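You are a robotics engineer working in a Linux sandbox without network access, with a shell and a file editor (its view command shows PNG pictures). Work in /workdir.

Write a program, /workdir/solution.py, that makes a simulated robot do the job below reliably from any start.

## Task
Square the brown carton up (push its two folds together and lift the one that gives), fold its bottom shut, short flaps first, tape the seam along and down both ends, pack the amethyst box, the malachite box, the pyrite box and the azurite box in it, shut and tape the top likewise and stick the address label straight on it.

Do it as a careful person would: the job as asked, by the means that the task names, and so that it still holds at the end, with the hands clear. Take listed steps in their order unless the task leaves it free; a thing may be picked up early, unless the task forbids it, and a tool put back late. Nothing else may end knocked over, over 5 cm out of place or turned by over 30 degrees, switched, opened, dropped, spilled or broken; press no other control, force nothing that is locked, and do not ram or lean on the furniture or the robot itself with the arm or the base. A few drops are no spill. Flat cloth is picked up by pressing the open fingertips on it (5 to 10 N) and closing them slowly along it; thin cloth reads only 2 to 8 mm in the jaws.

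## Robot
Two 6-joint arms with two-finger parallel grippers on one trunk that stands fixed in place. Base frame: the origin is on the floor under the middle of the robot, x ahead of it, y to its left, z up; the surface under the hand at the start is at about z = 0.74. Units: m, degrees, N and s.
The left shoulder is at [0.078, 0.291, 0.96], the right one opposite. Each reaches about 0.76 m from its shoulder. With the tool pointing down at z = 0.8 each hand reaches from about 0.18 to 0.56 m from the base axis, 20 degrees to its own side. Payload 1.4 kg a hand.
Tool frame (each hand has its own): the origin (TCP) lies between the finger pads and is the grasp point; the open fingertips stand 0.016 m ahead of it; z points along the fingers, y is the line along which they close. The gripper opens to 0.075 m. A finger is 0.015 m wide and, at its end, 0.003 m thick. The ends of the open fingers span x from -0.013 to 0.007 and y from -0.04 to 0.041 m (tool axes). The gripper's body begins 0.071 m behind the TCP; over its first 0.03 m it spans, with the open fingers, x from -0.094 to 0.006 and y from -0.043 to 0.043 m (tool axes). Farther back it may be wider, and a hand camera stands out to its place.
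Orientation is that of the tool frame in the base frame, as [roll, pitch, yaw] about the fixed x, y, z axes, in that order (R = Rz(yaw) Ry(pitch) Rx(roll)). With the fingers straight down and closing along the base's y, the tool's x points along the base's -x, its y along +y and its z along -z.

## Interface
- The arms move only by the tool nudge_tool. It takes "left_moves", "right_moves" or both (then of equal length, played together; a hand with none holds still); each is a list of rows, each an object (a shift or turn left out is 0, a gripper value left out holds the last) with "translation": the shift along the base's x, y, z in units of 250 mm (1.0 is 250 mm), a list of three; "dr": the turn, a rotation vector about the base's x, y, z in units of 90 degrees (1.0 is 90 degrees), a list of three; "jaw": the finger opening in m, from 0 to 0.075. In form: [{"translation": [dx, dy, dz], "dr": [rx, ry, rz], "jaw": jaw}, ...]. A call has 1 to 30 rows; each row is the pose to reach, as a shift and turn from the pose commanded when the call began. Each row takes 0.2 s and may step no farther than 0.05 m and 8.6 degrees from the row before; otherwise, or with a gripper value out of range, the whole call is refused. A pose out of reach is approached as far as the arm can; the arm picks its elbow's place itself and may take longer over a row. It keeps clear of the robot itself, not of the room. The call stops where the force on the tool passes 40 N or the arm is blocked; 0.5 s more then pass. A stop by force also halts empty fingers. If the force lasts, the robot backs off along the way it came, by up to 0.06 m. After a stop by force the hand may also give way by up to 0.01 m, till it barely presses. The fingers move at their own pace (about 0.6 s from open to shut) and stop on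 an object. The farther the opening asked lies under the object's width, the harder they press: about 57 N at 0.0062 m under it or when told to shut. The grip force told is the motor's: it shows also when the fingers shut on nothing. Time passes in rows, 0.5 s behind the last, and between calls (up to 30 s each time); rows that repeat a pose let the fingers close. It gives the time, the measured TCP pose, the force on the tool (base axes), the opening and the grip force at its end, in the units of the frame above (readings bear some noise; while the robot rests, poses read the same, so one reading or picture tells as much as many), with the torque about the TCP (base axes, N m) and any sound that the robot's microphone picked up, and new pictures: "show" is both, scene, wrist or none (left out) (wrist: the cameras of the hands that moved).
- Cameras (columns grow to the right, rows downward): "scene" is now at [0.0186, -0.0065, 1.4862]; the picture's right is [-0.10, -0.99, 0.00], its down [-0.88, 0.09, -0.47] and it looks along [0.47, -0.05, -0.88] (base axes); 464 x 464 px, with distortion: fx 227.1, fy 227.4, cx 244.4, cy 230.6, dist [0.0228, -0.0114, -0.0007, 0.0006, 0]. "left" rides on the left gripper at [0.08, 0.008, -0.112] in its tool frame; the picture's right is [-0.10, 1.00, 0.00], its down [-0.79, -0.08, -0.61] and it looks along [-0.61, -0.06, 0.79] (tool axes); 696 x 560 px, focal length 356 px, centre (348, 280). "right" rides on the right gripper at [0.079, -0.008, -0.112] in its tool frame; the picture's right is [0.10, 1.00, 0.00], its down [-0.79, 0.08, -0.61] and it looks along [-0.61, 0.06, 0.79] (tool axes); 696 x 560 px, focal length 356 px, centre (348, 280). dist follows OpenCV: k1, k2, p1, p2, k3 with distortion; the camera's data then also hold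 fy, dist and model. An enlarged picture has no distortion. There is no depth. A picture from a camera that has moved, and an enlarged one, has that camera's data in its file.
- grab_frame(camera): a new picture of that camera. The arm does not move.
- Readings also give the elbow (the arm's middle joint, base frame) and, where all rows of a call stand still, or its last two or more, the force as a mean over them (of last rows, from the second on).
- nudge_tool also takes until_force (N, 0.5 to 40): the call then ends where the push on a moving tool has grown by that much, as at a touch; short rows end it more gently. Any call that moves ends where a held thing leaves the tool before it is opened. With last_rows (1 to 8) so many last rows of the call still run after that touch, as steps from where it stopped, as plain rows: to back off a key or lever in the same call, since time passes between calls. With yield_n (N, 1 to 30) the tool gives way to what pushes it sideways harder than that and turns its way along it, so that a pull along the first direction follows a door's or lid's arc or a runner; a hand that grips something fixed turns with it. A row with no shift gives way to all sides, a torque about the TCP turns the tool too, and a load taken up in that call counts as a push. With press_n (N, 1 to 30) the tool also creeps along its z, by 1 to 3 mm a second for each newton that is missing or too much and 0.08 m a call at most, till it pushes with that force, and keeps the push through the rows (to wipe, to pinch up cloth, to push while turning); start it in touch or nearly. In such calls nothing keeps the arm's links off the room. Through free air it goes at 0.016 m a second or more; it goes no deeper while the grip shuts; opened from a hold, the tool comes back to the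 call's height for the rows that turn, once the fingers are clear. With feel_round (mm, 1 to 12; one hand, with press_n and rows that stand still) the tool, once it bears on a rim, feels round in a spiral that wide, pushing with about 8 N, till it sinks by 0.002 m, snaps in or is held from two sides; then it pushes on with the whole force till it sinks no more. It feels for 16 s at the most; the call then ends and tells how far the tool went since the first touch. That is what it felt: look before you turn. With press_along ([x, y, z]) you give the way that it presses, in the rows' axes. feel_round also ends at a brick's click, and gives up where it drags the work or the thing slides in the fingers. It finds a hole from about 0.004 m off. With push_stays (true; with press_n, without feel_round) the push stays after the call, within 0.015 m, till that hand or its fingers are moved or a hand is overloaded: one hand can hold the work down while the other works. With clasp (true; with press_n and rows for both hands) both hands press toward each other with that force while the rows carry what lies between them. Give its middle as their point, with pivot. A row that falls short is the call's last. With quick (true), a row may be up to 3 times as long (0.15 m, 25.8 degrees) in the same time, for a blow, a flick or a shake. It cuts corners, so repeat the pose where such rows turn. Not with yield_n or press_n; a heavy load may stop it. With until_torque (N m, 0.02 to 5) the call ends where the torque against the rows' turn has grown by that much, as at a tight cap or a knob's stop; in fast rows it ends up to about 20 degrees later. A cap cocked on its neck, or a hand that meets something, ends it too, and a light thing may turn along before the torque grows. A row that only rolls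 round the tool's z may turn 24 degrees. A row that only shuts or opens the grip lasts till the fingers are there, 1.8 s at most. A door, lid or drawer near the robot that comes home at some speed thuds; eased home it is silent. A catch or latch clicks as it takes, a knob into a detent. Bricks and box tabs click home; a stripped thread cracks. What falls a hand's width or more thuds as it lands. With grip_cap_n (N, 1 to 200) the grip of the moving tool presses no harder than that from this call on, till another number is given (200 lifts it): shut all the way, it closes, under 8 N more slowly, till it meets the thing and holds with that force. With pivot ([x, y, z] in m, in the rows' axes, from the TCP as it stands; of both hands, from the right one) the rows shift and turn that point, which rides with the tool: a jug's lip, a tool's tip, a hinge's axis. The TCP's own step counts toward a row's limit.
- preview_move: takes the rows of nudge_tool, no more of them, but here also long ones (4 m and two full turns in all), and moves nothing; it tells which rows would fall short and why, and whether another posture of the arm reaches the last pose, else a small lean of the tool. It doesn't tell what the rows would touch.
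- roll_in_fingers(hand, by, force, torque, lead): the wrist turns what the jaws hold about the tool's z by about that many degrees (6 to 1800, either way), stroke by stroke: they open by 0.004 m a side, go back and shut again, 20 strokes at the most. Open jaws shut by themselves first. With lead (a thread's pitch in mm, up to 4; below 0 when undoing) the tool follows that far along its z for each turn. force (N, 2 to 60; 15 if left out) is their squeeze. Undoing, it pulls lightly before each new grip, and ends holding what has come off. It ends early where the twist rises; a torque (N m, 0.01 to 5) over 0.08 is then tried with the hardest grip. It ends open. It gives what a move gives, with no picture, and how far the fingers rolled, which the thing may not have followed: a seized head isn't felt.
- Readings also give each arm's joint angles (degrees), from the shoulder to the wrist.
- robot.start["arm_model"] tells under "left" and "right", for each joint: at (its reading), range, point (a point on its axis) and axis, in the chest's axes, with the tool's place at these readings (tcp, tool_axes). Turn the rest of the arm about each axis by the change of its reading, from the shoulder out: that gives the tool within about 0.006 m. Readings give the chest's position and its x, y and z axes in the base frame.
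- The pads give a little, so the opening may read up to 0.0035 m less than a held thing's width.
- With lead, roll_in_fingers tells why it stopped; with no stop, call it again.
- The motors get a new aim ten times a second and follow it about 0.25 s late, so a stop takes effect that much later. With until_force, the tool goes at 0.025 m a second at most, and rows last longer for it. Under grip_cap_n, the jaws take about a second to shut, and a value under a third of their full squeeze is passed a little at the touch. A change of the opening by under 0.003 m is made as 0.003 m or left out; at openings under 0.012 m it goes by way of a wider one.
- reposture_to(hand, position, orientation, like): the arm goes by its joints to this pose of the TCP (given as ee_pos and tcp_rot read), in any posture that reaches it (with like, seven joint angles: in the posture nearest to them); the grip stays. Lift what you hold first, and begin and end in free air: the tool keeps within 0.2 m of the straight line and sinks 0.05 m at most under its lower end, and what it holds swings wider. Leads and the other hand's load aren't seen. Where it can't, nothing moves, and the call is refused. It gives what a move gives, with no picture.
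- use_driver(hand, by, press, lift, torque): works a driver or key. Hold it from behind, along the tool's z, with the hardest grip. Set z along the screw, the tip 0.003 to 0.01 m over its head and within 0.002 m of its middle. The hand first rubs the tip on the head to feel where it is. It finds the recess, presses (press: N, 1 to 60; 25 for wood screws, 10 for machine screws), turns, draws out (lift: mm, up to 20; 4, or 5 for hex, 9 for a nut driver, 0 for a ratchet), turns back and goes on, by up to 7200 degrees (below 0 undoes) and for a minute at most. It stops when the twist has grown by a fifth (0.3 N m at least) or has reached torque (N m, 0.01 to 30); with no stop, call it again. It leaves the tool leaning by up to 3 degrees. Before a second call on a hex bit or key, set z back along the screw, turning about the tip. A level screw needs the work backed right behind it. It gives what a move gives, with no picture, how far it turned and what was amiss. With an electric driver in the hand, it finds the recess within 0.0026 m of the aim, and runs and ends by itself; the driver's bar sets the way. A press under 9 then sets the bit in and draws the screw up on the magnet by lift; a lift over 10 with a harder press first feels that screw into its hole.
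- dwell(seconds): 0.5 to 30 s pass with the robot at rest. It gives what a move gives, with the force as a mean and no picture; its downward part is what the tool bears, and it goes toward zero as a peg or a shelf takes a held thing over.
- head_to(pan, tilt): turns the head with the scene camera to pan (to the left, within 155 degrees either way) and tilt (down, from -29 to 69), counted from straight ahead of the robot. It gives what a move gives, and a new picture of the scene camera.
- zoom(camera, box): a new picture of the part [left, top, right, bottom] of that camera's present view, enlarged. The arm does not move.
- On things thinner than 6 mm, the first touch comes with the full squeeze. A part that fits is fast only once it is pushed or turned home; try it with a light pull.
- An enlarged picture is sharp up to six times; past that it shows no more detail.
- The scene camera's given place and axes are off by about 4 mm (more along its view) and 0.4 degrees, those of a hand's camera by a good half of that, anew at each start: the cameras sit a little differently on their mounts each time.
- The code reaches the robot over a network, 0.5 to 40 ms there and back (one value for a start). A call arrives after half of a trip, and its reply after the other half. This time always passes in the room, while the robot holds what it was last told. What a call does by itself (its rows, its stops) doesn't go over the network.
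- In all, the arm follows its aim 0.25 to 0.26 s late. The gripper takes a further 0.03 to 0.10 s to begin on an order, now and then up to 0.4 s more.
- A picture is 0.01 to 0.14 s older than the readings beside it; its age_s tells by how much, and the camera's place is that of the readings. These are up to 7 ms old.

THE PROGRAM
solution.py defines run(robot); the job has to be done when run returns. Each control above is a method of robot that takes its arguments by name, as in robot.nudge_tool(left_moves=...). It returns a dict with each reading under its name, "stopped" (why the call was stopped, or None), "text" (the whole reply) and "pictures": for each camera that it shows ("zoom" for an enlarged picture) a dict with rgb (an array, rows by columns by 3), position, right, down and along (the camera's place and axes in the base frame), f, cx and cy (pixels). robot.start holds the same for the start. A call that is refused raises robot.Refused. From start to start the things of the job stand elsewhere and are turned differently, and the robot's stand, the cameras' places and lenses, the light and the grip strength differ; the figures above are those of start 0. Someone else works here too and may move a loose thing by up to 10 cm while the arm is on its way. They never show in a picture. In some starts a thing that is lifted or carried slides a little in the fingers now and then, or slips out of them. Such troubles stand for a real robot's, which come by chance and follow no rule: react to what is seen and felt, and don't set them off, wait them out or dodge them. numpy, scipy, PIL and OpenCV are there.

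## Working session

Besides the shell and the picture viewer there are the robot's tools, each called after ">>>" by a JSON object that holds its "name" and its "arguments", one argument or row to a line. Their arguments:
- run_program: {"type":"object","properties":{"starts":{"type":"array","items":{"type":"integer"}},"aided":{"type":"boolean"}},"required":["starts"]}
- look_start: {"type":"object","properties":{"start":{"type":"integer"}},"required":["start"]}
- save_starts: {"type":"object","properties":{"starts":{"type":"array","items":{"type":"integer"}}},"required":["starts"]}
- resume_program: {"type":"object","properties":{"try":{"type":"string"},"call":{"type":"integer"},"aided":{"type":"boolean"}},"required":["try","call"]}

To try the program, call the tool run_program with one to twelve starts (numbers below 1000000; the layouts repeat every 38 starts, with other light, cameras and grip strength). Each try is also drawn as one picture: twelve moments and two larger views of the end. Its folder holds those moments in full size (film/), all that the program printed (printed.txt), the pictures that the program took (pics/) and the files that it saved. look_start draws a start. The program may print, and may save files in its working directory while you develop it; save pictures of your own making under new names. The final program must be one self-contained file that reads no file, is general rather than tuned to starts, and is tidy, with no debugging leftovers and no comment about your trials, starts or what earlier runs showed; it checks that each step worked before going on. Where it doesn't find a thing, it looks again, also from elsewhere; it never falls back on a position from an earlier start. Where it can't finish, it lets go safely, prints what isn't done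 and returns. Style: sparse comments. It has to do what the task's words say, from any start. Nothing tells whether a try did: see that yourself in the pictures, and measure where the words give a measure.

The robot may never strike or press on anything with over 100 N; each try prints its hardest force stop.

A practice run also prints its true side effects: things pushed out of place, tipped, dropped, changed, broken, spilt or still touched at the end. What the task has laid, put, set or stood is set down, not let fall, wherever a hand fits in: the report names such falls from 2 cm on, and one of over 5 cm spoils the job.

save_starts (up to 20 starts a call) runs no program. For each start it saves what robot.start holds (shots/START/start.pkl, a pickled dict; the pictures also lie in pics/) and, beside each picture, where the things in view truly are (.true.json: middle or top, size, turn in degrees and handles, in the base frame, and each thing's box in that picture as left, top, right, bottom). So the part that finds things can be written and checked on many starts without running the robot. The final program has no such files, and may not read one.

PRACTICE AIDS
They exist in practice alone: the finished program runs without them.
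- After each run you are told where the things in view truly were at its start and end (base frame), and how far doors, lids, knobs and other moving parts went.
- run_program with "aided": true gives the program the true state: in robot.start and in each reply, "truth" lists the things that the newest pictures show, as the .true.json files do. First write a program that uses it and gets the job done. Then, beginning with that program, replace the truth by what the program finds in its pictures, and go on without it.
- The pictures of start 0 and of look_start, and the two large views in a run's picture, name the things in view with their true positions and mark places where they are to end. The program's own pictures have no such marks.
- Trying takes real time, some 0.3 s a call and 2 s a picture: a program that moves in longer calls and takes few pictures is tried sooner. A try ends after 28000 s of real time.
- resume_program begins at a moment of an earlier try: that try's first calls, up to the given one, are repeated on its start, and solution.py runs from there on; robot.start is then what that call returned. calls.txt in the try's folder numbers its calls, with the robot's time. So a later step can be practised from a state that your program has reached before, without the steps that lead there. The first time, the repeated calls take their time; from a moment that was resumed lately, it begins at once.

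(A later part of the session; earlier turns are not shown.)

>>> {"name": "run_program", "arguments": {
  "starts": [150,153,157,161,164,168,171,175,179,182,184,187],
  "aided": true
}}

```text
start 150: the program ran to its end; ended at 1336 s after 732 calls; force stops 1, the hardest at 40 N; side effects: none; picture: runs/119_start150/film.png
truly, at the start (base frame, m): brown carton middle [0.393, -0.067, 0.742], turned -80.0 degrees; amethyst box middle [0.307, 0.244, 0.757], turned 117.0 degrees; brown carton inside top [0.351, -0.074, 0.813], turned -80.0 degrees; malachite box middle [0.324, 0.379, 0.757], turned 156.0 degrees; pyrite box middle [0.394, 0.251, 0.757], turned -70.0 degrees; azurite box middle [0.498, 0.336, 0.757], turned 65.0 degrees; address label middle [0.6, 0.159, 0.815], turned -101.0 degrees; brown carton left bottom flap middle [0.308, -0.046, 0.748], turned to 0.0 degrees (shut 90.0, open 0.0); brown carton front bottom flap middle [0.31, -0.081, 0.742], turned to 0.0 degrees (shut 90.0, open 0.0); brown carton left wall middle [0.387, -0.033, 0.748], turned to 2.0 degrees (shut 90.0, open 0.0); brown carton left top flap middle [0.466, -0.019, 0.748], turned to 0.0 degrees (shut 90.0, open 0.0); brown carton back bottom flap middle [0.333, -0.219, 0.751], turned to 0.0 degrees (shut 90.0, open 0.0); brown carton front top flap middle [0.475, -0.053, 0.742], turned to 0.0 degrees (shut 90.0, open 0.0); brown carton back wall middle [0.416, -0.205, 0.751], turned to 178.0 degrees (shut 90.0, open 0.0); brown carton back top flap middle [0.499, -0.191, 0.751], turned to 0.0 degrees (shut 90.0, open 0.0); label feeder middle [0.626, 0.154, 0.777], turned -101.0 degrees
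truly, at the end (base frame, m): address label middle [0.393, -0.061, 0.84], turned -177.0 degrees; brown carton right wall middle [0.377, -0.173, 0.79], turned to 90.3 degrees (shut 90.0, open 0.0); brown carton right top flap middle [0.377, -0.138, 0.832], turned to 92.9 degrees (shut 90.0, open 0.0); red tape gun middle [0.523, -0.422, 0.769], turned 13.0 degrees
truly, parts that move: brown carton left bottom flap turns from 90 (shut) to 0 (open) degrees: 0 at the start, 0 to 166.9 on the way, 89.7 at the end; brown carton front bottom flap turns from 90 (shut) to 0 (open) degrees: 0 at the start, -0.8 to 91.2 on the way, 90 at the end; brown carton left wall turns from 90 (shut) to 0 (open) degrees: 2 at the start, 2 to 135 on the way, 90.3 at the end; brown carton left top flap turns from 90 (shut) to 0 (open) degrees: 0 at the start, 0 to 166.1 on the way, 100.8 at the end; brown carton back bottom flap turns from 90 (shut) to 0 (open) degrees: 0 at the start, -9.4 to 91 on the way, 90 at the end; brown carton front top flap turns from 90 (shut) to 0 (open) degrees: 0 at the start, -0.5 to 90.6 on the way, 90.5 at the end; brown carton back wall turns from 90 (shut) to 0 (open) degrees: 178 at the start, 45 to 178 on the way, 89.7 at the end; brown carton back top flap turns from 90 (shut) to 0 (open) degrees: 0 at the start, -9.7 to 90.6 on the way, 90.3 at the end

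start 153: the program ran to its end; ended at 1357 s after 726 calls; force stops 1, the hardest at 40 N; side effects: none; picture: runs/119_start153/film.png
truly, at the start (base frame, m): brown carton middle [0.452, -0.073, 0.742], turned -83.0 degrees; amethyst box middle [0.296, 0.078, 0.757], turned -148.0 degrees; brown carton inside top [0.41, -0.078, 0.813], turned -83.0 degrees; malachite box middle [0.474, 0.156, 0.757], turned 132.0 degrees; pyrite box middle [0.358, 0.169, 0.757], turned 94.0 degrees; azurite box middle [0.402, 0.293, 0.757], turned 99.0 degrees; address label middle [0.574, 0.171, 0.815], turned -89.0 degrees; brown carton left bottom flap middle [0.368, -0.048, 0.748], turned to 0.0 degrees (shut 90.0, open 0.0); brown carton front bottom flap middle [0.369, -0.083, 0.742], turned to 0.0 degrees (shut 90.0, open 0.0); brown carton left wall middle [0.448, -0.038, 0.748], turned to 2.0 degrees (shut 90.0, open 0.0); brown carton back bottom flap middle [0.385, -0.222, 0.751], turned to 0.0 degrees (shut 90.0, open 0.0); brown carton back wall middle [0.468, -0.212, 0.751], turned to 178.0 degrees (shut 90.0, open 0.0); brown carton left top flap middle [0.527, -0.029, 0.748], turned to 0.0 degrees (shut 90.0, open 0.0); brown carton front top flap middle [0.535, -0.063, 0.742], turned to 0.0 degrees (shut 90.0, open 0.0); brown carton back top flap middle [0.552, -0.202, 0.751], turned to 0.0 degrees (shut 90.0, open 0.0); label feeder middle [0.6, 0.172, 0.777], turned -89.0 degrees
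truly, at the end (base frame, m): address label middle [0.389, -0.089, 0.842], turned -180.0 degrees; brown carton right top flap middle [0.371, -0.157, 0.827], turned to 101.6 degrees (shut 90.0, open 0.0); brown carton back wall middle [0.294, -0.092, 0.79], turned to 91.0 degrees (shut 90.0, open 0.0); brown carton back top flap middle [0.33, -0.09, 0.838], turned to 90.5 degrees (shut 90.0, open 0.0)
truly, parts that move: brown carton left bottom flap turns from 90 (shut) to 0 (open) degrees: 0 at the start, 0 to 167.3 on the way, 89.7 at the end; brown carton front bottom flap turns from 90 (shut) to 0 (open) degrees: 0 at the start, 0 to 90 on the way, 90 at the end; brown carton left wall turns from 90 (shut) to 0 (open) degrees: 2 at the start, 2 to 135 on the way, 89 at the end; brown carton back bottom flap turns from 90 (shut) to 0 (open) degrees: 0 at the start, -10.8 to 90.7 on the way, 90 at the end; brown carton back wall turns from 90 (shut) to 0 (open) degrees: 178 at the start, 45 to 178 on the way, 91 at the end; brown carton left top flap turns from 90 (shut) to 0 (open) degrees: 0 at the start, 0 to 137.3 on the way, 91.6 at the end; brown carton front top flap turns from 90 (shut) to 0 (open) degrees: 0 at the start, -0.6 to 90 on the way, 88.2 at the end; brown carton back top flap turns from 90 (shut) to 0 (open) degrees: 0 at the start, -1.6 to 91 on the way, 90.5 at the end

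start 157: the program ran to its end; ended at 1421 s after 775 calls; force stops 0; side effects: none; picture: runs/119_start157/film.png
truly, at the start (base frame, m): brown carton middle [0.43, -0.167, 0.742], turned -114.0 degrees; amethyst box middle [0.354, 0.035, 0.757], turned -78.0 degrees; brown carton inside top [0.392, -0.149, 0.813], turned -114.0 degrees; malachite box middle [0.306, 0.142, 0.757], turned 119.0 degrees; pyrite box middle [0.466, 0.047, 0.757], turned -21.0 degrees; azurite box middle [0.398, 0.19, 0.757], turned 116.0 degrees; address label middle [0.577, 0.094, 0.815], turned -77.0 degrees; brown carton left bottom flap middle [0.372, -0.102, 0.748], turned to 0.0 degrees (shut 90.0, open 0.0); brown carton front bottom flap middle [0.354, -0.132, 0.742], turned to 0.0 degrees (shut 90.0, open 0.0); brown carton back bottom flap middle [0.296, -0.26, 0.751], turned to 0.0 degrees (shut 90.0, open 0.0); brown carton left wall middle [0.445, -0.134, 0.748], turned to 2.0 degrees (shut 90.0, open 0.0); label feeder middle [0.602, 0.1, 0.777], turned -77.0 degrees; brown carton back wall middle [0.373, -0.294, 0.751], turned to 178.0 degrees (shut 90.0, open 0.0); brown carton left top flap middle [0.518, -0.167, 0.748], turned to 0.0 degrees (shut 90.0, open 0.0); brown carton front top flap middle [0.507, -0.201, 0.742], turned to 0.0 degrees (shut 90.0, open 0.0); brown carton back top flap middle [0.449, -0.329, 0.751], turned to 0.0 degrees (shut 90.0, open 0.0)
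truly, at the end (base frame, m): brown carton middle [0.423, -0.109, 0.79], turned -73.0 degrees; address label middle [0.368, -0.133, 0.839], turned -167.0 degrees; brown carton right wall middle [0.386, -0.233, 0.79], turned to 88.9 degrees (shut 90.0, open 0.0); brown carton right top flap middle [0.376, -0.2, 0.827], turned to 101.3 degrees (shut 90.0, open 0.0); brown carton back wall middle [0.287, -0.153, 0.79], turned to 91.1 degrees (shut 90.0, open 0.0); brown carton back top flap middle [0.321, -0.143, 0.837], turned to 90.9 degrees (shut 90.0, open 0.0); red tape gun middle [0.507, -0.494, 0.769], turned 1.0 degrees
truly, parts that move: brown carton left bottom flap turns from 90 (shut) to 0 (open) degrees: 0 at the start, 0 to 167.5 on the way, 89.7 at the end; brown carton front bottom flap turns from 90 (shut) to 0 (open) degrees: 0 at the start, 0 to 91 on the way, 90 at the end; brown carton back bottom flap turns from 90 (shut) to 0 (open) degrees: 0 at the start, -10 to 90.9 on the way, 90 at the end; brown carton left wall turns from 90 (shut) to 0 (open) degrees: 2 at the start, 2 to 135 on the way, 88.9 at the end; brown carton back wall turns from 90 (shut) to 0 (open) degrees: 178 at the start, 45 to 178 on the way, 91.1 at the end; brown carton left top flap turns from 90 (shut) to 0 (open) degrees: 0 at the start, 0 to 161.4 on the way, 101.1 at the end; brown carton front top flap turns from 90 (shut) to 0 (open) degrees: 0 at the start, -0.3 to 91 on the way, 90.9 at the end; brown carton back top flap turns from 90 (shut) to 0 (open) degrees: 0 at the start, -11.1 to 91.1 on the way, 90.9 at the end

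start 161: the program ran to its end; ended at 1252 s after 686 calls; force stops 0; side effects: none; picture: runs/119_start161/film.png
truly, at the start (base frame, m): brown carton middle [0.4, -0.234, 0.742], turned -93.0 degrees; amethyst box middle [0.285, 0.055, 0.757], turned 49.0 degrees; brown carton inside top [0.358, -0.232, 0.813], turned -93.0 degrees; malachite box middle [0.301, 0.181, 0.757], turned -31.0 degrees; pyrite box middle [0.397, 0.066, 0.757], turned 170.0 degrees; azurite box middle [0.424, 0.197, 0.757], turned 70.0 degrees; address label middle [0.524, 0.017, 0.815], turned -78.0 degrees; brown carton left bottom flap middle [0.322, -0.194, 0.748], turned to 0.0 degrees (shut 90.0, open 0.0); brown carton front bottom flap middle [0.316, -0.229, 0.742], turned to 0.0 degrees (shut 90.0, open 0.0); brown carton left wall middle [0.402, -0.199, 0.748], turned to 2.0 degrees (shut 90.0, open 0.0); brown carton left top flap middle [0.482, -0.203, 0.748], turned to 0.0 degrees (shut 90.0, open 0.0); brown carton front top flap middle [0.484, -0.238, 0.742], turned to 0.0 degrees (shut 90.0, open 0.0); label feeder middle [0.549, 0.023, 0.777], turned -78.0 degrees; brown carton back bottom flap middle [0.309, -0.369, 0.751], turned to 0.0 degrees (shut 90.0, open 0.0); brown carton back wall middle [0.393, -0.373, 0.751], turned to 178.0 degrees (shut 90.0, open 0.0); brown carton back top flap middle [0.476, -0.378, 0.751], turned to 0.0 degrees (shut 90.0, open 0.0)
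truly, at the end (base frame, m): brown carton middle [0.382, -0.181, 0.79], turned -62.0 degrees; address label middle [0.344, -0.204, 0.84], turned -153.0 degrees; brown carton back wall middle [0.256, -0.251, 0.79], turned to 90.6 degrees (shut 90.0, open 0.0); brown carton back top flap middle [0.287, -0.234, 0.837], turned to 91.0 degrees (shut 90.0, open 0.0); brown carton right top flap middle [0.353, -0.28, 0.827], turned to 100.9 degrees (shut 90.0, open 0.0); brown carton right wall middle [0.37, -0.31, 0.79], turned to 89.4 degrees (shut 90.0, open 0.0); brown carton back bottom flap middle [0.287, -0.234, 0.742], turned to 90.0 degrees (shut 90.0, open 0.0); brown carton front top flap middle [0.35, -0.198, 0.837], turned to 91.1 degrees (shut 90.0, open 0.0); brown carton left top flap middle [0.285, -0.153, 0.826], turned to 103.0 degrees (shut 90.0, open 0.0); red tape gun middle [0.459, -0.564, 0.769], turned 35.0 degrees; brown carton left wall middle [0.268, -0.122, 0.79], turned to 89.4 degrees (shut 90.0, open 0.0)
truly, parts that move: brown carton left bottom flap turns from 90 (shut) to 0 (open) degrees: 0 at the start, 0 to 165.3 on the way, 89.7 at the end; brown carton front bottom flap turns from 90 (shut) to 0 (open) degrees: 0 at the start, -0.7 to 90.9 on the way, 90 at the end; brown carton left wall turns from 90 (shut) to 0 (open) degrees: 2 at the start, 2 to 135 on the way, 89.4 at the end; brown carton left top flap turns from 90 (shut) to 0 (open) degrees: 0 at the start, 0 to 164.8 on the way, 103 at the end; brown carton front top flap turns from 90 (shut) to 0 (open) degrees: 0 at the start, -2.4 to 91.2 on the way, 91.1 at the end; brown carton back bottom flap turns from 90 (shut) to 0 (open) degrees: 0 at the start, -10.9 to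 91 on the way, 90 at the end; brown carton back wall turns from 90 (shut) to 0 (open) degrees: 178 at the start, 45 to 178 on the way, 90.6 at the end; brown carton back top flap turns from 90 (shut) to 0 (open) degrees: 0 at the start, -8.1 to 91.1 on the way, 91 at the end

start 164: the program ran to its end; ended at 1267 s after 677 calls; force stops 0; side effects: none; picture: runs/119_start164/film.png
truly, at the start (base frame, m): brown carton middle [0.352, -0.107, 0.742], turned -70.0 degrees; amethyst box middle [0.287, 0.057, 0.757], turned -172.0 degrees; brown carton inside top [0.312, -0.121, 0.813], turned -70.0 degrees; malachite box middle [0.588, 0.248, 0.757], turned 169.0 degrees; pyrite box middle [0.434, 0.142, 0.757], turned -87.0 degrees; azurite box middle [0.32, 0.168, 0.757], turned 151.0 degrees; address label middle [0.554, 0.106, 0.815], turned -81.0 degrees; brown carton left wall middle [0.34, -0.074, 0.748], turned to 2.0 degrees (shut 90.0, open 0.0); brown carton left bottom flap middle [0.265, -0.101, 0.748], turned to 0.0 degrees (shut 90.0, open 0.0); brown carton front bottom flap middle [0.273, -0.135, 0.742], turned to 0.0 degrees (shut 90.0, open 0.0); brown carton left top flap middle [0.415, -0.047, 0.748], turned to 0.0 degrees (shut 90.0, open 0.0); brown carton front top flap middle [0.431, -0.078, 0.742], turned to 0.0 degrees (shut 90.0, open 0.0); brown carton back wall middle [0.399, -0.239, 0.751], turned to 178.0 degrees (shut 90.0, open 0.0); brown carton back bottom flap middle [0.32, -0.267, 0.751], turned to 0.0 degrees (shut 90.0, open 0.0); brown carton back top flap middle [0.478, -0.21, 0.751], turned to 0.0 degrees (shut 90.0, open 0.0); label feeder middle [0.58, 0.11, 0.777], turned -81.0 degrees
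truly, at the end (base frame, m): brown carton middle [0.436, -0.132, 0.79], turned -72.0 degrees; address label middle [0.39, -0.14, 0.84], turned -161.0 degrees; brown carton back wall middle [0.299, -0.176, 0.79], turned to 90.0 degrees (shut 90.0, open 0.0); brown carton right wall middle [0.4, -0.255, 0.79], turned to 90.0 degrees (shut 90.0, open 0.0); brown carton right top flap middle [0.39, -0.222, 0.826], turned to 103.4 degrees (shut 90.0, open 0.0); brown carton back top flap middle [0.333, -0.165, 0.837], turned to 91.1 degrees (shut 90.0, open 0.0); brown carton front top flap middle [0.402, -0.143, 0.837], turned to 91.2 degrees (shut 90.0, open 0.0); red tape gun middle [0.537, -0.419, 0.769], turned 35.0 degrees; brown carton left top flap middle [0.345, -0.085, 0.826], turned to 102.7 degrees (shut 90.0, open 0.0)
truly, parts that move: brown carton left wall turns from 90 (shut) to 0 (open) degrees: 2 at the start, 2 to 135 on the way, 90 at the end; brown carton left bottom flap turns from 90 (shut) to 0 (open) degrees: 0 at the start, 0 to 164.6 on the way, 89.7 at the end; brown carton front bottom flap turns from 90 (shut) to 0 (open) degrees: 0 at the start, -0.2 to 91.2 on the way, 90 at the end; brown carton left top flap turns from 90 (shut) to 0 (open) degrees: 0 at the start, 0 to 165.1 on the way, 102.7 at the end; brown carton front top flap turns from 90 (shut) to 0 (open) degrees: 0 at the start, 0 to 91.3 on the way, 91.2 at the end; brown carton back wall turns from 90 (shut) to 0 (open) degrees: 178 at the start, 45 to 178 on the way, 90 at the end; brown carton back bottom flap turns from 90 (shut) to 0 (open) degrees: 0 at the start, -9.6 to 91.2 on the way, 90 at the end; brown carton back top flap turns from 90 (shut) to 0 (open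) degrees: 0 at the start, -9.9 to 91.3 on the way, 91.1 at the end

start 168: the program ran to its end; ended at 1327 s after 723 calls; force stops 0; side effects: none; picture: runs/119_start168/film.png
truly, at the start (base frame, m): brown carton middle [0.393, -0.13, 0.742], turned -68.0 degrees; amethyst box middle [0.233, 0.083, 0.757], turned -98.0 degrees; brown carton inside top [0.354, -0.146, 0.813], turned -68.0 degrees; malachite box middle [0.324, 0.088, 0.757], turned -68.0 degrees; pyrite box middle [0.418, 0.138, 0.757], turned 161.0 degrees; azurite box middle [0.312, 0.249, 0.757], turned -61.0 degrees; address label middle [0.522, 0.142, 0.815], turned -77.0 degrees; brown carton left bottom flap middle [0.306, -0.127, 0.748], turned to 0.0 degrees (shut 90.0, open 0.0); brown carton front bottom flap middle [0.315, -0.161, 0.742], turned to 0.0 degrees (shut 90.0, open 0.0); brown carton left wall middle [0.381, -0.098, 0.748], turned to 2.0 degrees (shut 90.0, open 0.0); brown carton left top flap middle [0.455, -0.068, 0.748], turned to 0.0 degrees (shut 90.0, open 0.0); brown carton front top flap middle [0.471, -0.099, 0.742], turned to 0.0 degrees (shut 90.0, open 0.0); brown carton back bottom flap middle [0.367, -0.291, 0.751], turned to 0.0 degrees (shut 90.0, open 0.0); brown carton back wall middle [0.445, -0.26, 0.751], turned to 178.0 degrees (shut 90.0, open 0.0); brown carton back top flap middle [0.523, -0.229, 0.751], turned to 0.0 degrees (shut 90.0, open 0.0); label feeder middle [0.547, 0.148, 0.777], turned -77.0 degrees
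truly, at the end (base frame, m): address label middle [0.395, -0.139, 0.841], turned -164.0 degrees; brown carton right wall middle [0.4, -0.248, 0.79], turned to 87.3 degrees (shut 90.0, open 0.0); red tape gun middle [0.459, -0.528, 0.769], turned -3.0 degrees; brown carton right top flap middle [0.389, -0.215, 0.828], turned to 100.0 degrees (shut 90.0, open 0.0); brown carton back wall middle [0.303, -0.167, 0.79], turned to 92.7 degrees (shut 90.0, open 0.0); brown carton back top flap middle [0.337, -0.158, 0.838], turned to 90.6 degrees (shut 90.0, open 0.0)
truly, parts that move: brown carton left bottom flap turns from 90 (shut) to 0 (open) degrees: 0 at the start, 0 to 168.5 on the way, 89.7 at the end; brown carton front bottom flap turns from 90 (shut) to 0 (open) degrees: 0 at the start, 0 to 90.7 on the way, 90 at the end; brown carton left wall turns from 90 (shut) to 0 (open) degrees: 2 at the start, 2 to 135 on the way, 87.3 at the end; brown carton left top flap turns from 90 (shut) to 0 (open) degrees: 0 at the start, 0 to 164.4 on the way, 99.8 at the end; brown carton front top flap turns from 90 (shut) to 0 (open) degrees: 0 at the start, -0.9 to 90.6 on the way, 90.6 at the end; brown carton back bottom flap turns from 90 (shut) to 0 (open) degrees: 0 at the start, -12 to 90.6 on the way, 90 at the end; brown carton back wall turns from 90 (shut) to 0 (open) degrees: 178 at the start, 45 to 178 on the way, 92.7 at the end; brown carton back top flap turns from 90 (shut) to 0 (open) degrees: 0 at the start, -9.8 to 90.6 on the way, 90.6 at the end

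start 171: the program ran to its end; ended at 1533 s after 881 calls; force stops 0; side effects: none; picture: runs/119_start171/film.png
truly, at the start (base frame, m): brown carton middle [0.375, -0.218, 0.742], turned -79.0 degrees; amethyst box middle [0.277, 0.047, 0.757], turned 123.0 degrees; brown carton inside top [0.334, -0.226, 0.813], turned -79.0 degrees; malachite box middle [0.271, 0.149, 0.757], turned -111.0 degrees; pyrite box middle [0.357, 0.034, 0.757], turned -81.0 degrees; azurite box middle [0.364, 0.157, 0.757], turned 137.0 degrees; address label middle [0.522, 0.125, 0.815], turned -118.0 degrees; brown carton left wall middle [0.369, -0.183, 0.748], turned to 2.0 degrees (shut 90.0, open 0.0); brown carton left bottom flap middle [0.29, -0.199, 0.748], turned to 0.0 degrees (shut 90.0, open 0.0); brown carton front bottom flap middle [0.293, -0.234, 0.742], turned to 0.0 degrees (shut 90.0, open 0.0); brown carton left top flap middle [0.447, -0.168, 0.748], turned to 0.0 degrees (shut 90.0, open 0.0); brown carton front top flap middle [0.458, -0.201, 0.742], turned to 0.0 degrees (shut 90.0, open 0.0); brown carton back wall middle [0.403, -0.355, 0.751], turned to 178.0 degrees (shut 90.0, open 0.0); brown carton back bottom flap middle [0.321, -0.372, 0.751], turned to 0.0 degrees (shut 90.0, open 0.0); brown carton back top flap middle [0.485, -0.338, 0.751], turned to 0.0 degrees (shut 90.0, open 0.0); label feeder middle [0.545, 0.112, 0.777], turned -118.0 degrees
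truly, at the end (base frame, m): address label middle [0.384, -0.097, 0.84], turned -172.0 degrees; red tape gun middle [0.453, -0.579, 0.769], turned 39.0 degrees; brown carton back wall middle [0.301, -0.109, 0.79], turned to 89.6 degrees (shut 90.0, open 0.0); brown carton back top flap middle [0.336, -0.108, 0.837], turned to 90.9 degrees (shut 90.0, open 0.0)
truly, parts that move: brown carton left wall turns from 90 (shut) to 0 (open) degrees: 2 at the start, 2 to 135 on the way, 90.4 at the end; brown carton left bottom flap turns from 90 (shut) to 0 (open) degrees: 0 at the start, 0 to 161.3 on the way, 89.7 at the end; brown carton front bottom flap turns from 90 (shut) to 0 (open) degrees: 0 at the start, 0 to 90.9 on the way, 90 at the end; brown carton left top flap turns from 90 (shut) to 0 (open) degrees: 0 at the start, 0 to 163.2 on the way, 99.5 at the end; brown carton front top flap turns from 90 (shut) to 0 (open) degrees: 0 at the start, -3.5 to 91.1 on the way, 91.1 at the end; brown carton back wall turns from 90 (shut) to 0 (open) degrees: 178 at the start, 45 to 178 on the way, 89.6 at the end; brown carton back bottom flap turns from 90 (shut) to 0 (open) degrees: 0 at the start, -9 to 90.8 on the way, 90 at the end; brown carton back top flap turns from 90 (shut) to 0 (open) degrees: 0 at the start, -10.6 to 91 on the way, 90.9 at the end

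start 175: the program ran to its end; ended at 803 s after 441 calls; force stops 0; side effects: none; picture: runs/119_start175/film.png
truly, at the start (base frame, m): brown carton middle [0.304, -0.008, 0.742], turned -49.0 degrees; amethyst box middle [0.37, 0.408, 0.757], turned -84.0 degrees; brown carton inside top [0.272, -0.036, 0.813], turned -49.0 degrees; malachite box middle [0.331, 0.262, 0.757], turned 137.0 degrees; pyrite box middle [0.217, 0.174, 0.757], turned 134.0 degrees; azurite box middle [0.221, 0.264, 0.757], turned -146.0 degrees; address label middle [0.468, 0.162, 0.815], turned -93.0 degrees; brown carton left wall middle [0.281, 0.018, 0.748], turned to 2.0 degrees (shut 90.0, open 0.0); brown carton left bottom flap middle [0.221, -0.034, 0.748], turned to 0.0 degrees (shut 90.0, open 0.0); brown carton left top flap middle [0.342, 0.07, 0.748], turned to 0.0 degrees (shut 90.0, open 0.0); brown carton front bottom flap middle [0.241, -0.063, 0.742], turned to 0.0 degrees (shut 90.0, open 0.0); brown carton front top flap middle [0.368, 0.046, 0.742], turned to 0.0 degrees (shut 90.0, open 0.0); brown carton back wall middle [0.396, -0.114, 0.751], turned to 178.0 degrees (shut 90.0, open 0.0); label feeder middle [0.494, 0.161, 0.777], turned -93.0 degrees; brown carton back bottom flap middle [0.332, -0.169, 0.751], turned to 0.0 degrees (shut 90.0, open 0.0); brown carton back top flap middle [0.459, -0.06, 0.751], turned to 0.0 degrees (shut 90.0, open 0.0)
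truly, at the end (base frame, m): brown carton middle [0.315, -0.002, 0.742], turned -76.0 degrees; amethyst box middle [0.37, 0.408, 0.757], turned -84.0 degrees; brown carton inside top [0.274, -0.012, 0.813], turned -76.0 degrees; malachite box middle [0.331, 0.262, 0.757], turned 137.0 degrees; pyrite box middle [0.429, 0.297, 0.757], turned 178.0 degrees; azurite box middle [0.221, 0.264, 0.757], turned -146.0 degrees; address label middle [0.468, 0.162, 0.815], turned -93.0 degrees; red tape gun middle [0.387, -0.445, 0.769], turned 36.0 degrees; brown carton right bottom flap middle [0.281, -0.191, 0.744], turned to -0.1 degrees (shut 90.0, open 0.0); brown carton back bottom flap middle [0.268, -0.158, 0.75], turned to 0.5 degrees (shut 90.0, open 0.0); brown carton right wall middle [0.358, -0.172, 0.744], turned to 2.0 degrees (shut 90.0, open 0.0); brown carton back wall middle [0.349, -0.137, 0.751], turned to 178.0 degrees (shut 90.0, open 0.0)
truly, parts that move: brown carton left wall turns from 90 (shut) to 0 (open) degrees: 2 at the start, 2 to 2 on the way, 2 at the end; brown carton left bottom flap turns from 90 (shut) to 0 (open) degrees: 0 at the start, 0 to 0 on the way, 0 at the end; brown carton left top flap turns from 90 (shut) to 0 (open) degrees: 0 at the start, 0 to 0 on the way, 0 at the end; brown carton front bottom flap turns from 90 (shut) to 0 (open) degrees: 0 at the start, 0 to 0 on the way, 0 at the end; brown carton front top flap turns from 90 (shut) to 0 (open) degrees: 0 at the start, 0 to 0 on the way, 0 at the end; brown carton back wall turns from 90 (shut) to 0 (open) degrees: 178 at the start, 178 to 178 on the way, 178 at the end; brown carton back bottom flap turns from 90 (shut) to 0 (open) degrees: 0 at the start,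 0 to 0.5 on the way, 0.5 at the end; brown carton back top flap turns from 90 (shut) to 0 (open) degrees: 0 at the start, 0 to 0 on the way, 0 at the end

start 179: the program ran to its end; ended at 1407 s after 774 calls; force stops 0; side effects: none; picture: runs/119_start179/film.png
truly, at the start (base frame, m): brown carton middle [0.43, -0.085, 0.742], turned -90.0 degrees; amethyst box middle [0.287, 0.134, 0.757], turned -54.0 degrees; brown carton inside top [0.387, -0.085, 0.813], turned -90.0 degrees; malachite box middle [0.615, 0.052, 0.757], turned -106.0 degrees; pyrite box middle [0.299, 0.28, 0.757], turned -34.0 degrees; azurite box middle [0.47, 0.208, 0.757], turned 158.0 degrees; address label middle [0.56, 0.17, 0.815], turned -90.0 degrees; red tape gun middle [0.464, -0.456, 0.769], turned 10.0 degrees; brown carton right bottom flap middle [0.35, -0.26, 0.744], turned to -0.0 degrees (shut 90.0, open 0.0); brown carton back bottom flap middle [0.346, -0.225, 0.751], turned to 0.0 degrees (shut 90.0, open 0.0); brown carton right wall middle [0.43, -0.26, 0.744], turned to 2.0 degrees (shut 90.0, open 0.0); brown carton back wall middle [0.43, -0.225, 0.751], turned to 178.0 degrees (shut 90.0, open 0.0); label feeder middle [0.586, 0.17, 0.777], turned -90.0 degrees; brown carton left bottom flap middle [0.35, -0.05, 0.748], turned to 0.0 degrees (shut 90.0, open 0.0); brown carton right top flap middle [0.51, -0.26, 0.744], turned to -0.0 degrees (shut 90.0, open 0.0); brown carton left wall middle [0.43, -0.05, 0.748], turned to 2.0 degrees (shut 90.0, open 0.0)
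truly, at the end (base frame, m): address label middle [0.388, -0.041, 0.84], turned -173.0 degrees; red tape gun middle [0.464, -0.461, 0.769], turned 11.0 degrees; brown carton right wall middle [0.377, -0.161, 0.79], turned to 90.0 degrees (shut 90.0, open 0.0)
truly, parts that move: brown carton right bottom flap turns from 90 (shut) to 0 (open) degrees: -0 at the start, -0 to 165.6 on the way, 89.7 at the end; brown carton back bottom flap turns from 90 (shut) to 0 (open) degrees: 0 at the start, -10 to 90.2 on the way, 90 at the end; brown carton right wall turns from 90 (shut) to 0 (open) degrees: 2 at the start, 2 to 135 on the way, 90 at the end; brown carton back wall turns from 90 (shut) to 0 (open) degrees: 178 at the start, 45 to 178 on the way, 90 at the end; brown carton left bottom flap turns from 90 (shut) to 0 (open) degrees: 0 at the start, 0 to 165.6 on the way, 89.7 at the end; brown carton right top flap turns from 90 (shut) to 0 (open) degrees: -0 at the start, -0 to 164.1 on the way, 99.7 at the end; brown carton left wall turns from 90 (shut) to 0 (open) degrees: 2 at the start, 2 to 135 on the way, 90 at the end; brown carton front bottom flap turns from 90 (shut) to 0 (open) degrees: 0 at the start, 0 to 91.2 on the way, 90 at the end

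start 182: the program ran to its end; ended at 1939 s after 1127 calls; force stops 0; side effects: none; picture: runs/119_start182/film.png
truly, at the start (base frame, m): brown carton middle [0.286, -0.11, 0.742], turned -68.0 degrees; amethyst box middle [0.215, 0.168, 0.757], turned 61.0 degrees; brown carton inside top [0.247, -0.126, 0.813], turned -68.0 degrees; malachite box middle [0.259, 0.252, 0.757], turned -5.0 degrees; pyrite box middle [0.528, -0.053, 0.757], turned 135.0 degrees; azurite box middle [0.323, 0.119, 0.757], turned 24.0 degrees; address label middle [0.414, 0.124, 0.815], turned -91.0 degrees; brown carton left wall middle [0.273, -0.078, 0.748], turned to 2.0 degrees (shut 90.0, open 0.0); brown carton left top flap middle [0.347, -0.048, 0.748], turned to 0.0 degrees (shut 90.0, open 0.0); brown carton front top flap middle [0.364, -0.079, 0.742], turned to 0.0 degrees (shut 90.0, open 0.0); label feeder middle [0.44, 0.124, 0.777], turned -91.0 degrees; brown carton left bottom flap middle [0.198, -0.108, 0.748], turned to 0.0 degrees (shut 90.0, open 0.0); brown carton front bottom flap middle [0.208, -0.142, 0.742], turned to 0.0 degrees (shut 90.0, open 0.0); brown carton back wall middle [0.338, -0.24, 0.751], turned to 178.0 degrees (shut 90.0, open 0.0); brown carton back top flap middle [0.416, -0.209, 0.751], turned to 0.0 degrees (shut 90.0, open 0.0); brown carton back bottom flap middle [0.26, -0.271, 0.751], turned to 0.0 degrees (shut 90.0, open 0.0)
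truly, at the end (base frame, m): brown carton middle [0.264, -0.099, 0.79], turned 91.0 degrees; amethyst box middle [0.306, -0.062, 0.764], turned -178.0 degrees; brown carton inside top [0.336, -0.098, 0.748], turned 91.0 degrees; malachite box middle [0.37, -0.113, 0.779], turned 171.0 degrees; pyrite box middle [0.313, -0.109, 0.761], turned -176.0 degrees; azurite box middle [0.374, -0.061, 0.764], turned 1.0 degrees; address label middle [0.414, 0.124, 0.815], turned -91.0 degrees; red tape gun middle [0.392, -0.461, 0.769], turned 54.0 degrees; brown carton left wall middle [0.338, -0.202, 0.79], turned to 87.2 degrees (shut 90.0, open 0.0); brown carton left top flap middle [0.336, -0.169, 0.85], turned to 64.7 degrees (shut 90.0, open 0.0); brown carton front top flap middle [0.263, -0.099, 0.874], turned to -1.5 degrees (shut 90.0, open 0.0); brown carton left bottom flap middle [0.335, -0.166, 0.746], turned to 89.7 degrees (shut 90.0, open 0.0)
truly, parts that move: brown carton left wall turns from 90 (shut) to 0 (open) degrees: 2 at the start, 2 to 135 on the way, 87.2 at the end; brown carton left top flap turns from 90 (shut) to 0 (open) degrees: 0 at the start, 0 to 108.5 on the way, 64.7 at the end; brown carton front top flap turns from 90 (shut) to 0 (open) degrees: 0 at the start, -1.5 to 9.6 on the way, -1.5 at the end; brown carton left bottom flap turns from 90 (shut) to 0 (open) degrees: 0 at the start, 0 to 163.4 on the way, 89.7 at the end; brown carton front bottom flap turns from 90 (shut) to 0 (open) degrees: 0 at the start, 0 to 90.8 on the way, 89.9 at the end; brown carton back wall turns from 90 (shut) to 0 (open) degrees: 178 at the start, 45 to 178 on the way, 92.8 at the end; brown carton back top flap turns from 90 (shut) to 0 (open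) degrees: 0 at the start, -7.3 to 15.4 on the way, 3.3 at the end; brown carton back bottom flap turns from 90 (shut) to 0 (open) degrees: 0 at the start, -7.4 to 90.7 on the way, 89.9 at the end

start 184: the program ran to its end; ended at 1479 s after 790 calls; force stops 0; side effects: none; picture: runs/119_start184/film.png
truly, at the start (base frame, m): brown carton middle [0.48, -0.135, 0.742], turned -90.0 degrees; amethyst box middle [0.428, 0.219, 0.757], turned 69.0 degrees; brown carton inside top [0.437, -0.135, 0.813], turned -90.0 degrees; malachite box middle [0.356, 0.202, 0.757], turned 81.0 degrees; pyrite box middle [0.425, 0.11, 0.757], turned 79.0 degrees; azurite box middle [0.612, 0.225, 0.757], turned -165.0 degrees; address label middle [0.61, 0.12, 0.815], turned -90.0 degrees; brown carton left bottom flap middle [0.4, -0.1, 0.748], turned to 0.0 degrees (shut 90.0, open 0.0); brown carton front bottom flap middle [0.396, -0.135, 0.742], turned to 0.0 degrees (shut 90.0, open 0.0); brown carton left wall middle [0.48, -0.1, 0.748], turned to 2.0 degrees (shut 90.0, open 0.0); brown carton back bottom flap middle [0.396, -0.275, 0.751], turned to 0.0 degrees (shut 90.0, open 0.0); brown carton back wall middle [0.48, -0.275, 0.751], turned to 178.0 degrees (shut 90.0, open 0.0); brown carton left top flap middle [0.559, -0.1, 0.748], turned to 0.0 degrees (shut 90.0, open 0.0); brown carton front top flap middle [0.563, -0.135, 0.742], turned to 0.0 degrees (shut 90.0, open 0.0); brown carton back top flap middle [0.563, -0.275, 0.751], turned to 0.0 degrees (shut 90.0, open 0.0); label feeder middle [0.636, 0.12, 0.777], turned -90.0 degrees
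truly, at the end (base frame, m): address label middle [0.415, -0.064, 0.84], turned -179.0 degrees; red tape gun middle [0.513, -0.499, 0.769], turned 15.0 degrees
truly, parts that move: brown carton left bottom flap turns from 90 (shut) to 0 (open) degrees: 0 at the start, 0 to 164.6 on the way, 89.7 at the end; brown carton front bottom flap turns from 90 (shut) to 0 (open) degrees: 0 at the start, 0 to 91 on the way, 90 at the end; brown carton left wall turns from 90 (shut) to 0 (open) degrees: 2 at the start, 2 to 135 on the way, 90.7 at the end; brown carton back bottom flap turns from 90 (shut) to 0 (open) degrees: 0 at the start, -9.7 to 91 on the way, 90 at the end; brown carton back wall turns from 90 (shut) to 0 (open) degrees: 178 at the start, 45 to 178 on the way, 89.3 at the end; brown carton left top flap turns from 90 (shut) to 0 (open) degrees: 0 at the start, 0 to 167.5 on the way, 101.9 at the end; brown carton front top flap turns from 90 (shut) to 0 (open) degrees: 0 at the start, -0.6 to 91.4 on the way, 91.3 at the end; brown carton back top flap turns from 90 (shut) to 0 (open) degrees: 0 at the start, -10 to 91.2 on the way, 91 at the end

start 187: the program ran to its end; ended at 1222 s after 681 calls; force stops 0; side effects: none; picture: runs/119_start187/film.png
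truly, at the start (base frame, m): brown carton middle [0.4, -0.017, 0.742], turned -71.0 degrees; amethyst box middle [0.355, 0.256, 0.757], turned 6.0 degrees; brown carton inside top [0.36, -0.031, 0.813], turned -71.0 degrees; malachite box middle [0.332, 0.358, 0.757], turned -85.0 degrees; pyrite box middle [0.376, 0.175, 0.757], turned -104.0 degrees; azurite box middle [0.461, 0.387, 0.757], turned -137.0 degrees; address label middle [0.565, 0.252, 0.815], turned -101.0 degrees; brown carton left bottom flap middle [0.313, -0.011, 0.748], turned to 0.0 degrees (shut 90.0, open 0.0); brown carton front bottom flap middle [0.321, -0.045, 0.742], turned to 0.0 degrees (shut 90.0, open 0.0); brown carton left wall middle [0.388, 0.016, 0.748], turned to 2.0 degrees (shut 90.0, open 0.0); brown carton left top flap middle [0.463, 0.042, 0.748], turned to 0.0 degrees (shut 90.0, open 0.0); brown carton back bottom flap middle [0.367, -0.177, 0.751], turned to 0.0 degrees (shut 90.0, open 0.0); brown carton front top flap middle [0.479, 0.011, 0.742], turned to 0.0 degrees (shut 90.0, open 0.0); brown carton back wall middle [0.446, -0.149, 0.751], turned to 178.0 degrees (shut 90.0, open 0.0); brown carton back top flap middle [0.525, -0.121, 0.751], turned to 0.0 degrees (shut 90.0, open 0.0); label feeder middle [0.59, 0.247, 0.777], turned -101.0 degrees
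truly, at the end (base frame, m): brown carton middle [0.449, -0.052, 0.79], turned -84.0 degrees; address label middle [0.404, -0.068, 0.84], turned -171.0 degrees; red tape gun middle [0.463, -0.357, 0.769], turned 34.0 degrees; brown carton right wall middle [0.388, -0.168, 0.79], turned to 87.8 degrees (shut 90.0, open 0.0); brown carton right top flap middle [0.383, -0.134, 0.828], turned to 100.6 degrees (shut 90.0, open 0.0)
truly, parts that move: brown carton left bottom flap turns from 90 (shut) to 0 (open) degrees: 0 at the start, 0 to 166.8 on the way, 89.7 at the end; brown carton front bottom flap turns from 90 (shut) to 0 (open) degrees: 0 at the start, 0 to 90.7 on the way, 90 at the end; brown carton left wall turns from 90 (shut) to 0 (open) degrees: 2 at the start, 2 to 135 on the way, 87.8 at the end; brown carton left top flap turns from 90 (shut) to 0 (open) degrees: 0 at the start, 0 to 164.6 on the way, 101.1 at the end; brown carton back bottom flap turns from 90 (shut) to 0 (open) degrees: 0 at the start, -12.7 to 90.7 on the way, 90 at the end; brown carton front top flap turns from 90 (shut) to 0 (open) degrees: 0 at the start, -0.3 to 90.8 on the way, 90.7 at the end; brown carton back wall turns from 90 (shut) to 0 (open) degrees: 178 at the start, 45 to 178 on the way, 92.2 at the end; brown carton back top flap turns from 90 (shut) to 0 (open) degrees: 0 at the start, -17.2 to 90.7 on the way, 90.6 at the end
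```

```bash
cd /workdir && cat tools/ov.sh && bash tools/ov.sh 119
```

```text
#!/bin/bash
# ov.sh RUN : troubles per start
for d in /workdir/runs/$1_start*; do echo "#### ${d##*/}"; grep -E "^==|TROUBLE|FAILED|^end|!!|Traceback|Error|^[a-z]" $d/log.txt | awk '/^==/{h=$2" "$3" "$4;next}{if(h!=""){print "  ["h"]";h=""} print}' | cut -c1-170; done
#### 119_start150
  [6 tape_end t=198.0]
  TROUBLE: a move ended early: stopped in row 24 (right hand): the held thing left the tool; the commanded pose is now the measured one
  TROUBLE: a move ended early: stopped in row 2 (right hand): the force on the tool passed its limit at 40 N (the readings are from after the stop); the commanded pose is
  [17 return_gun t=1312.4]
end 1335.9  W? B?/?/?/? T?/93/?/?
#### 119_start153
  [2 square_up t=16.4]
  TROUBLE: a move ended early: stopped in row 5 (left hand): the held thing left the tool; the commanded pose is now the measured one
  [8 tape_end t=454.8]
  TROUBLE: a move ended early: stopped in row 14 (right hand): the held thing left the tool; the commanded pose is now the measured one
  [16 stick_label t=1261.0]
  TROUBLE: a move ended early: stopped in row 6 (left hand): the force on the tool passed its limit at 40 N (the readings are from after the stop); the commanded pose is 
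  [17 return_gun t=1334.4]
end 1357.2 C[366 -85 790] y-85 t90 W? B?/90/?/? T?/102/?/90
#### 119_start157
  [8 tape_end t=471.0]
  TROUBLE: a move ended early: stopped in row 26 (right hand): the held thing left the tool; the commanded pose is now the measured one
  [17 return_gun t=1397.2]
end 1421.2 C[355 -131 790] y-73 t90 W? B?/?/?/90 T?/101/?/91
#### 119_start161
  [9 turn_upright t=516.2]
   !! reach raise_up<turn_upright left 1 [ 82.  29. 127. -45. 126. -59.]
  [17 return_gun t=1229.9]
end 1251.5 C[319 -216 790] y-62 t90 W? B?/?/90/90 T103/101/91/91
#### 119_start164
  [17 return_gun t=1243.5]
end 1267.0 C[368 -154 790] y-72 t90 W? B?/90/?/90 T103/103/91/91
#### 119_start168
  [17 return_gun t=1304.5]
end 1327.0 C[372 -145 790] y-75 t90 W? B?/90/?/90 T?/100/?/91
#### 119_start171
  [2 square_up t=16.5]
  TROUBLE: a move ended early: stopped in row 5 (left hand): the held thing left the tool; the commanded pose is now the measured one
  TROUBLE: not found: pyrite
  TROUBLE: not found: pyrite
  TROUBLE: not found: pyrite
  TROUBLE: not found: pyrite
  TROUBLE: not found: pyrite
  [6 tape_end t=493.1]
  TROUBLE: a move ended early: stopped in row 1 (right hand): the held thing left the tool; the commanded pose is now the measured one
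  [17 return_gun t=1510.2]
end 1532.8  W? B?/?/?/? T?/102/?/91
#### 119_start175
  [2 square_up t=17.3]
  TROUBLE: there is no room to open the carton
  TROUBLE: there is no room to open the carton
  TROUBLE: there is no room to open the carton
  TROUBLE: there is no room to open the carton
  TROUBLE: there is no room to open the carton
  TROUBLE: there is no room to open the carton
  TROUBLE: there is no room to open the carton
  TROUBLE: there is no room to open the carton
FAILED Trouble('gave up')
#### 119_start179
  [6 tape_end t=293.2]
  TROUBLE: a move ended early: stopped in row 30 (right hand): the held thing left the tool; the commanded pose is now the measured one
  [12 fold_long_flaps t=930.5]
   !! reach travel<travel<hover<fold_long_flaps right -2 [-11.  61.  80.  90.  16.  28.]
   !! reach fold_long_flaps right 1 [ -5.  54. 131. -79.   3.  79.]
   !! reach fold_long_flaps right 1 [ -5.  50. 130. -64.   3.  71.]
  [15 tape_end t=1101.8]
  TROUBLE: a move ended early: stopped in row 15 (right hand): the held thing left the tool; the commanded pose is now the measured one
  [17 return_gun t=1384.8]
end 1407.2  y-84 t90 W? B?/?/?/? T?/100/?/?
#### 119_start182
  [10 pack t=624.1]
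  TROUBLE: the pyrite box is not in the fingers
  TROUBLE: a box does not go into the carton
  [12 fold_long_flaps t=1013.0]
  TROUBLE: a long flap still stands up
  [13 tape_end t=1133.8]
  TROUBLE: the roller does not meet the carton
  TROUBLE: the roller does not meet the carton
  TROUBLE: the roller does not meet the carton
  TROUBLE: the roller does not meet the carton
  TROUBLE: the carton is not as expected
  TROUBLE: the roller does not meet the carton
  TROUBLE: the roller does not meet the carton
  TROUBLE: the roller does not meet the carton
FAILED Trouble('gave up')
#### 119_start184
  [2 square_up t=14.1]
  TROUBLE: a move ended early: stopped in row 5 (left hand): the held thing left the tool; the commanded pose is now the measured one
  [15 tape_end t=1126.2]
  TROUBLE: a move ended early: stopped in row 6 (right hand): the held thing left the tool; the commanded pose is now the measured one
  [17 return_gun t=1455.0]
end 1478.6  y-90 t90 W? B?/?/?/? T?/107/?/?
#### 119_start187
  [17 return_gun t=1199.3]
end 1221.7  y-84 t90 W? B?/?/?/? T?/101/?/?
```

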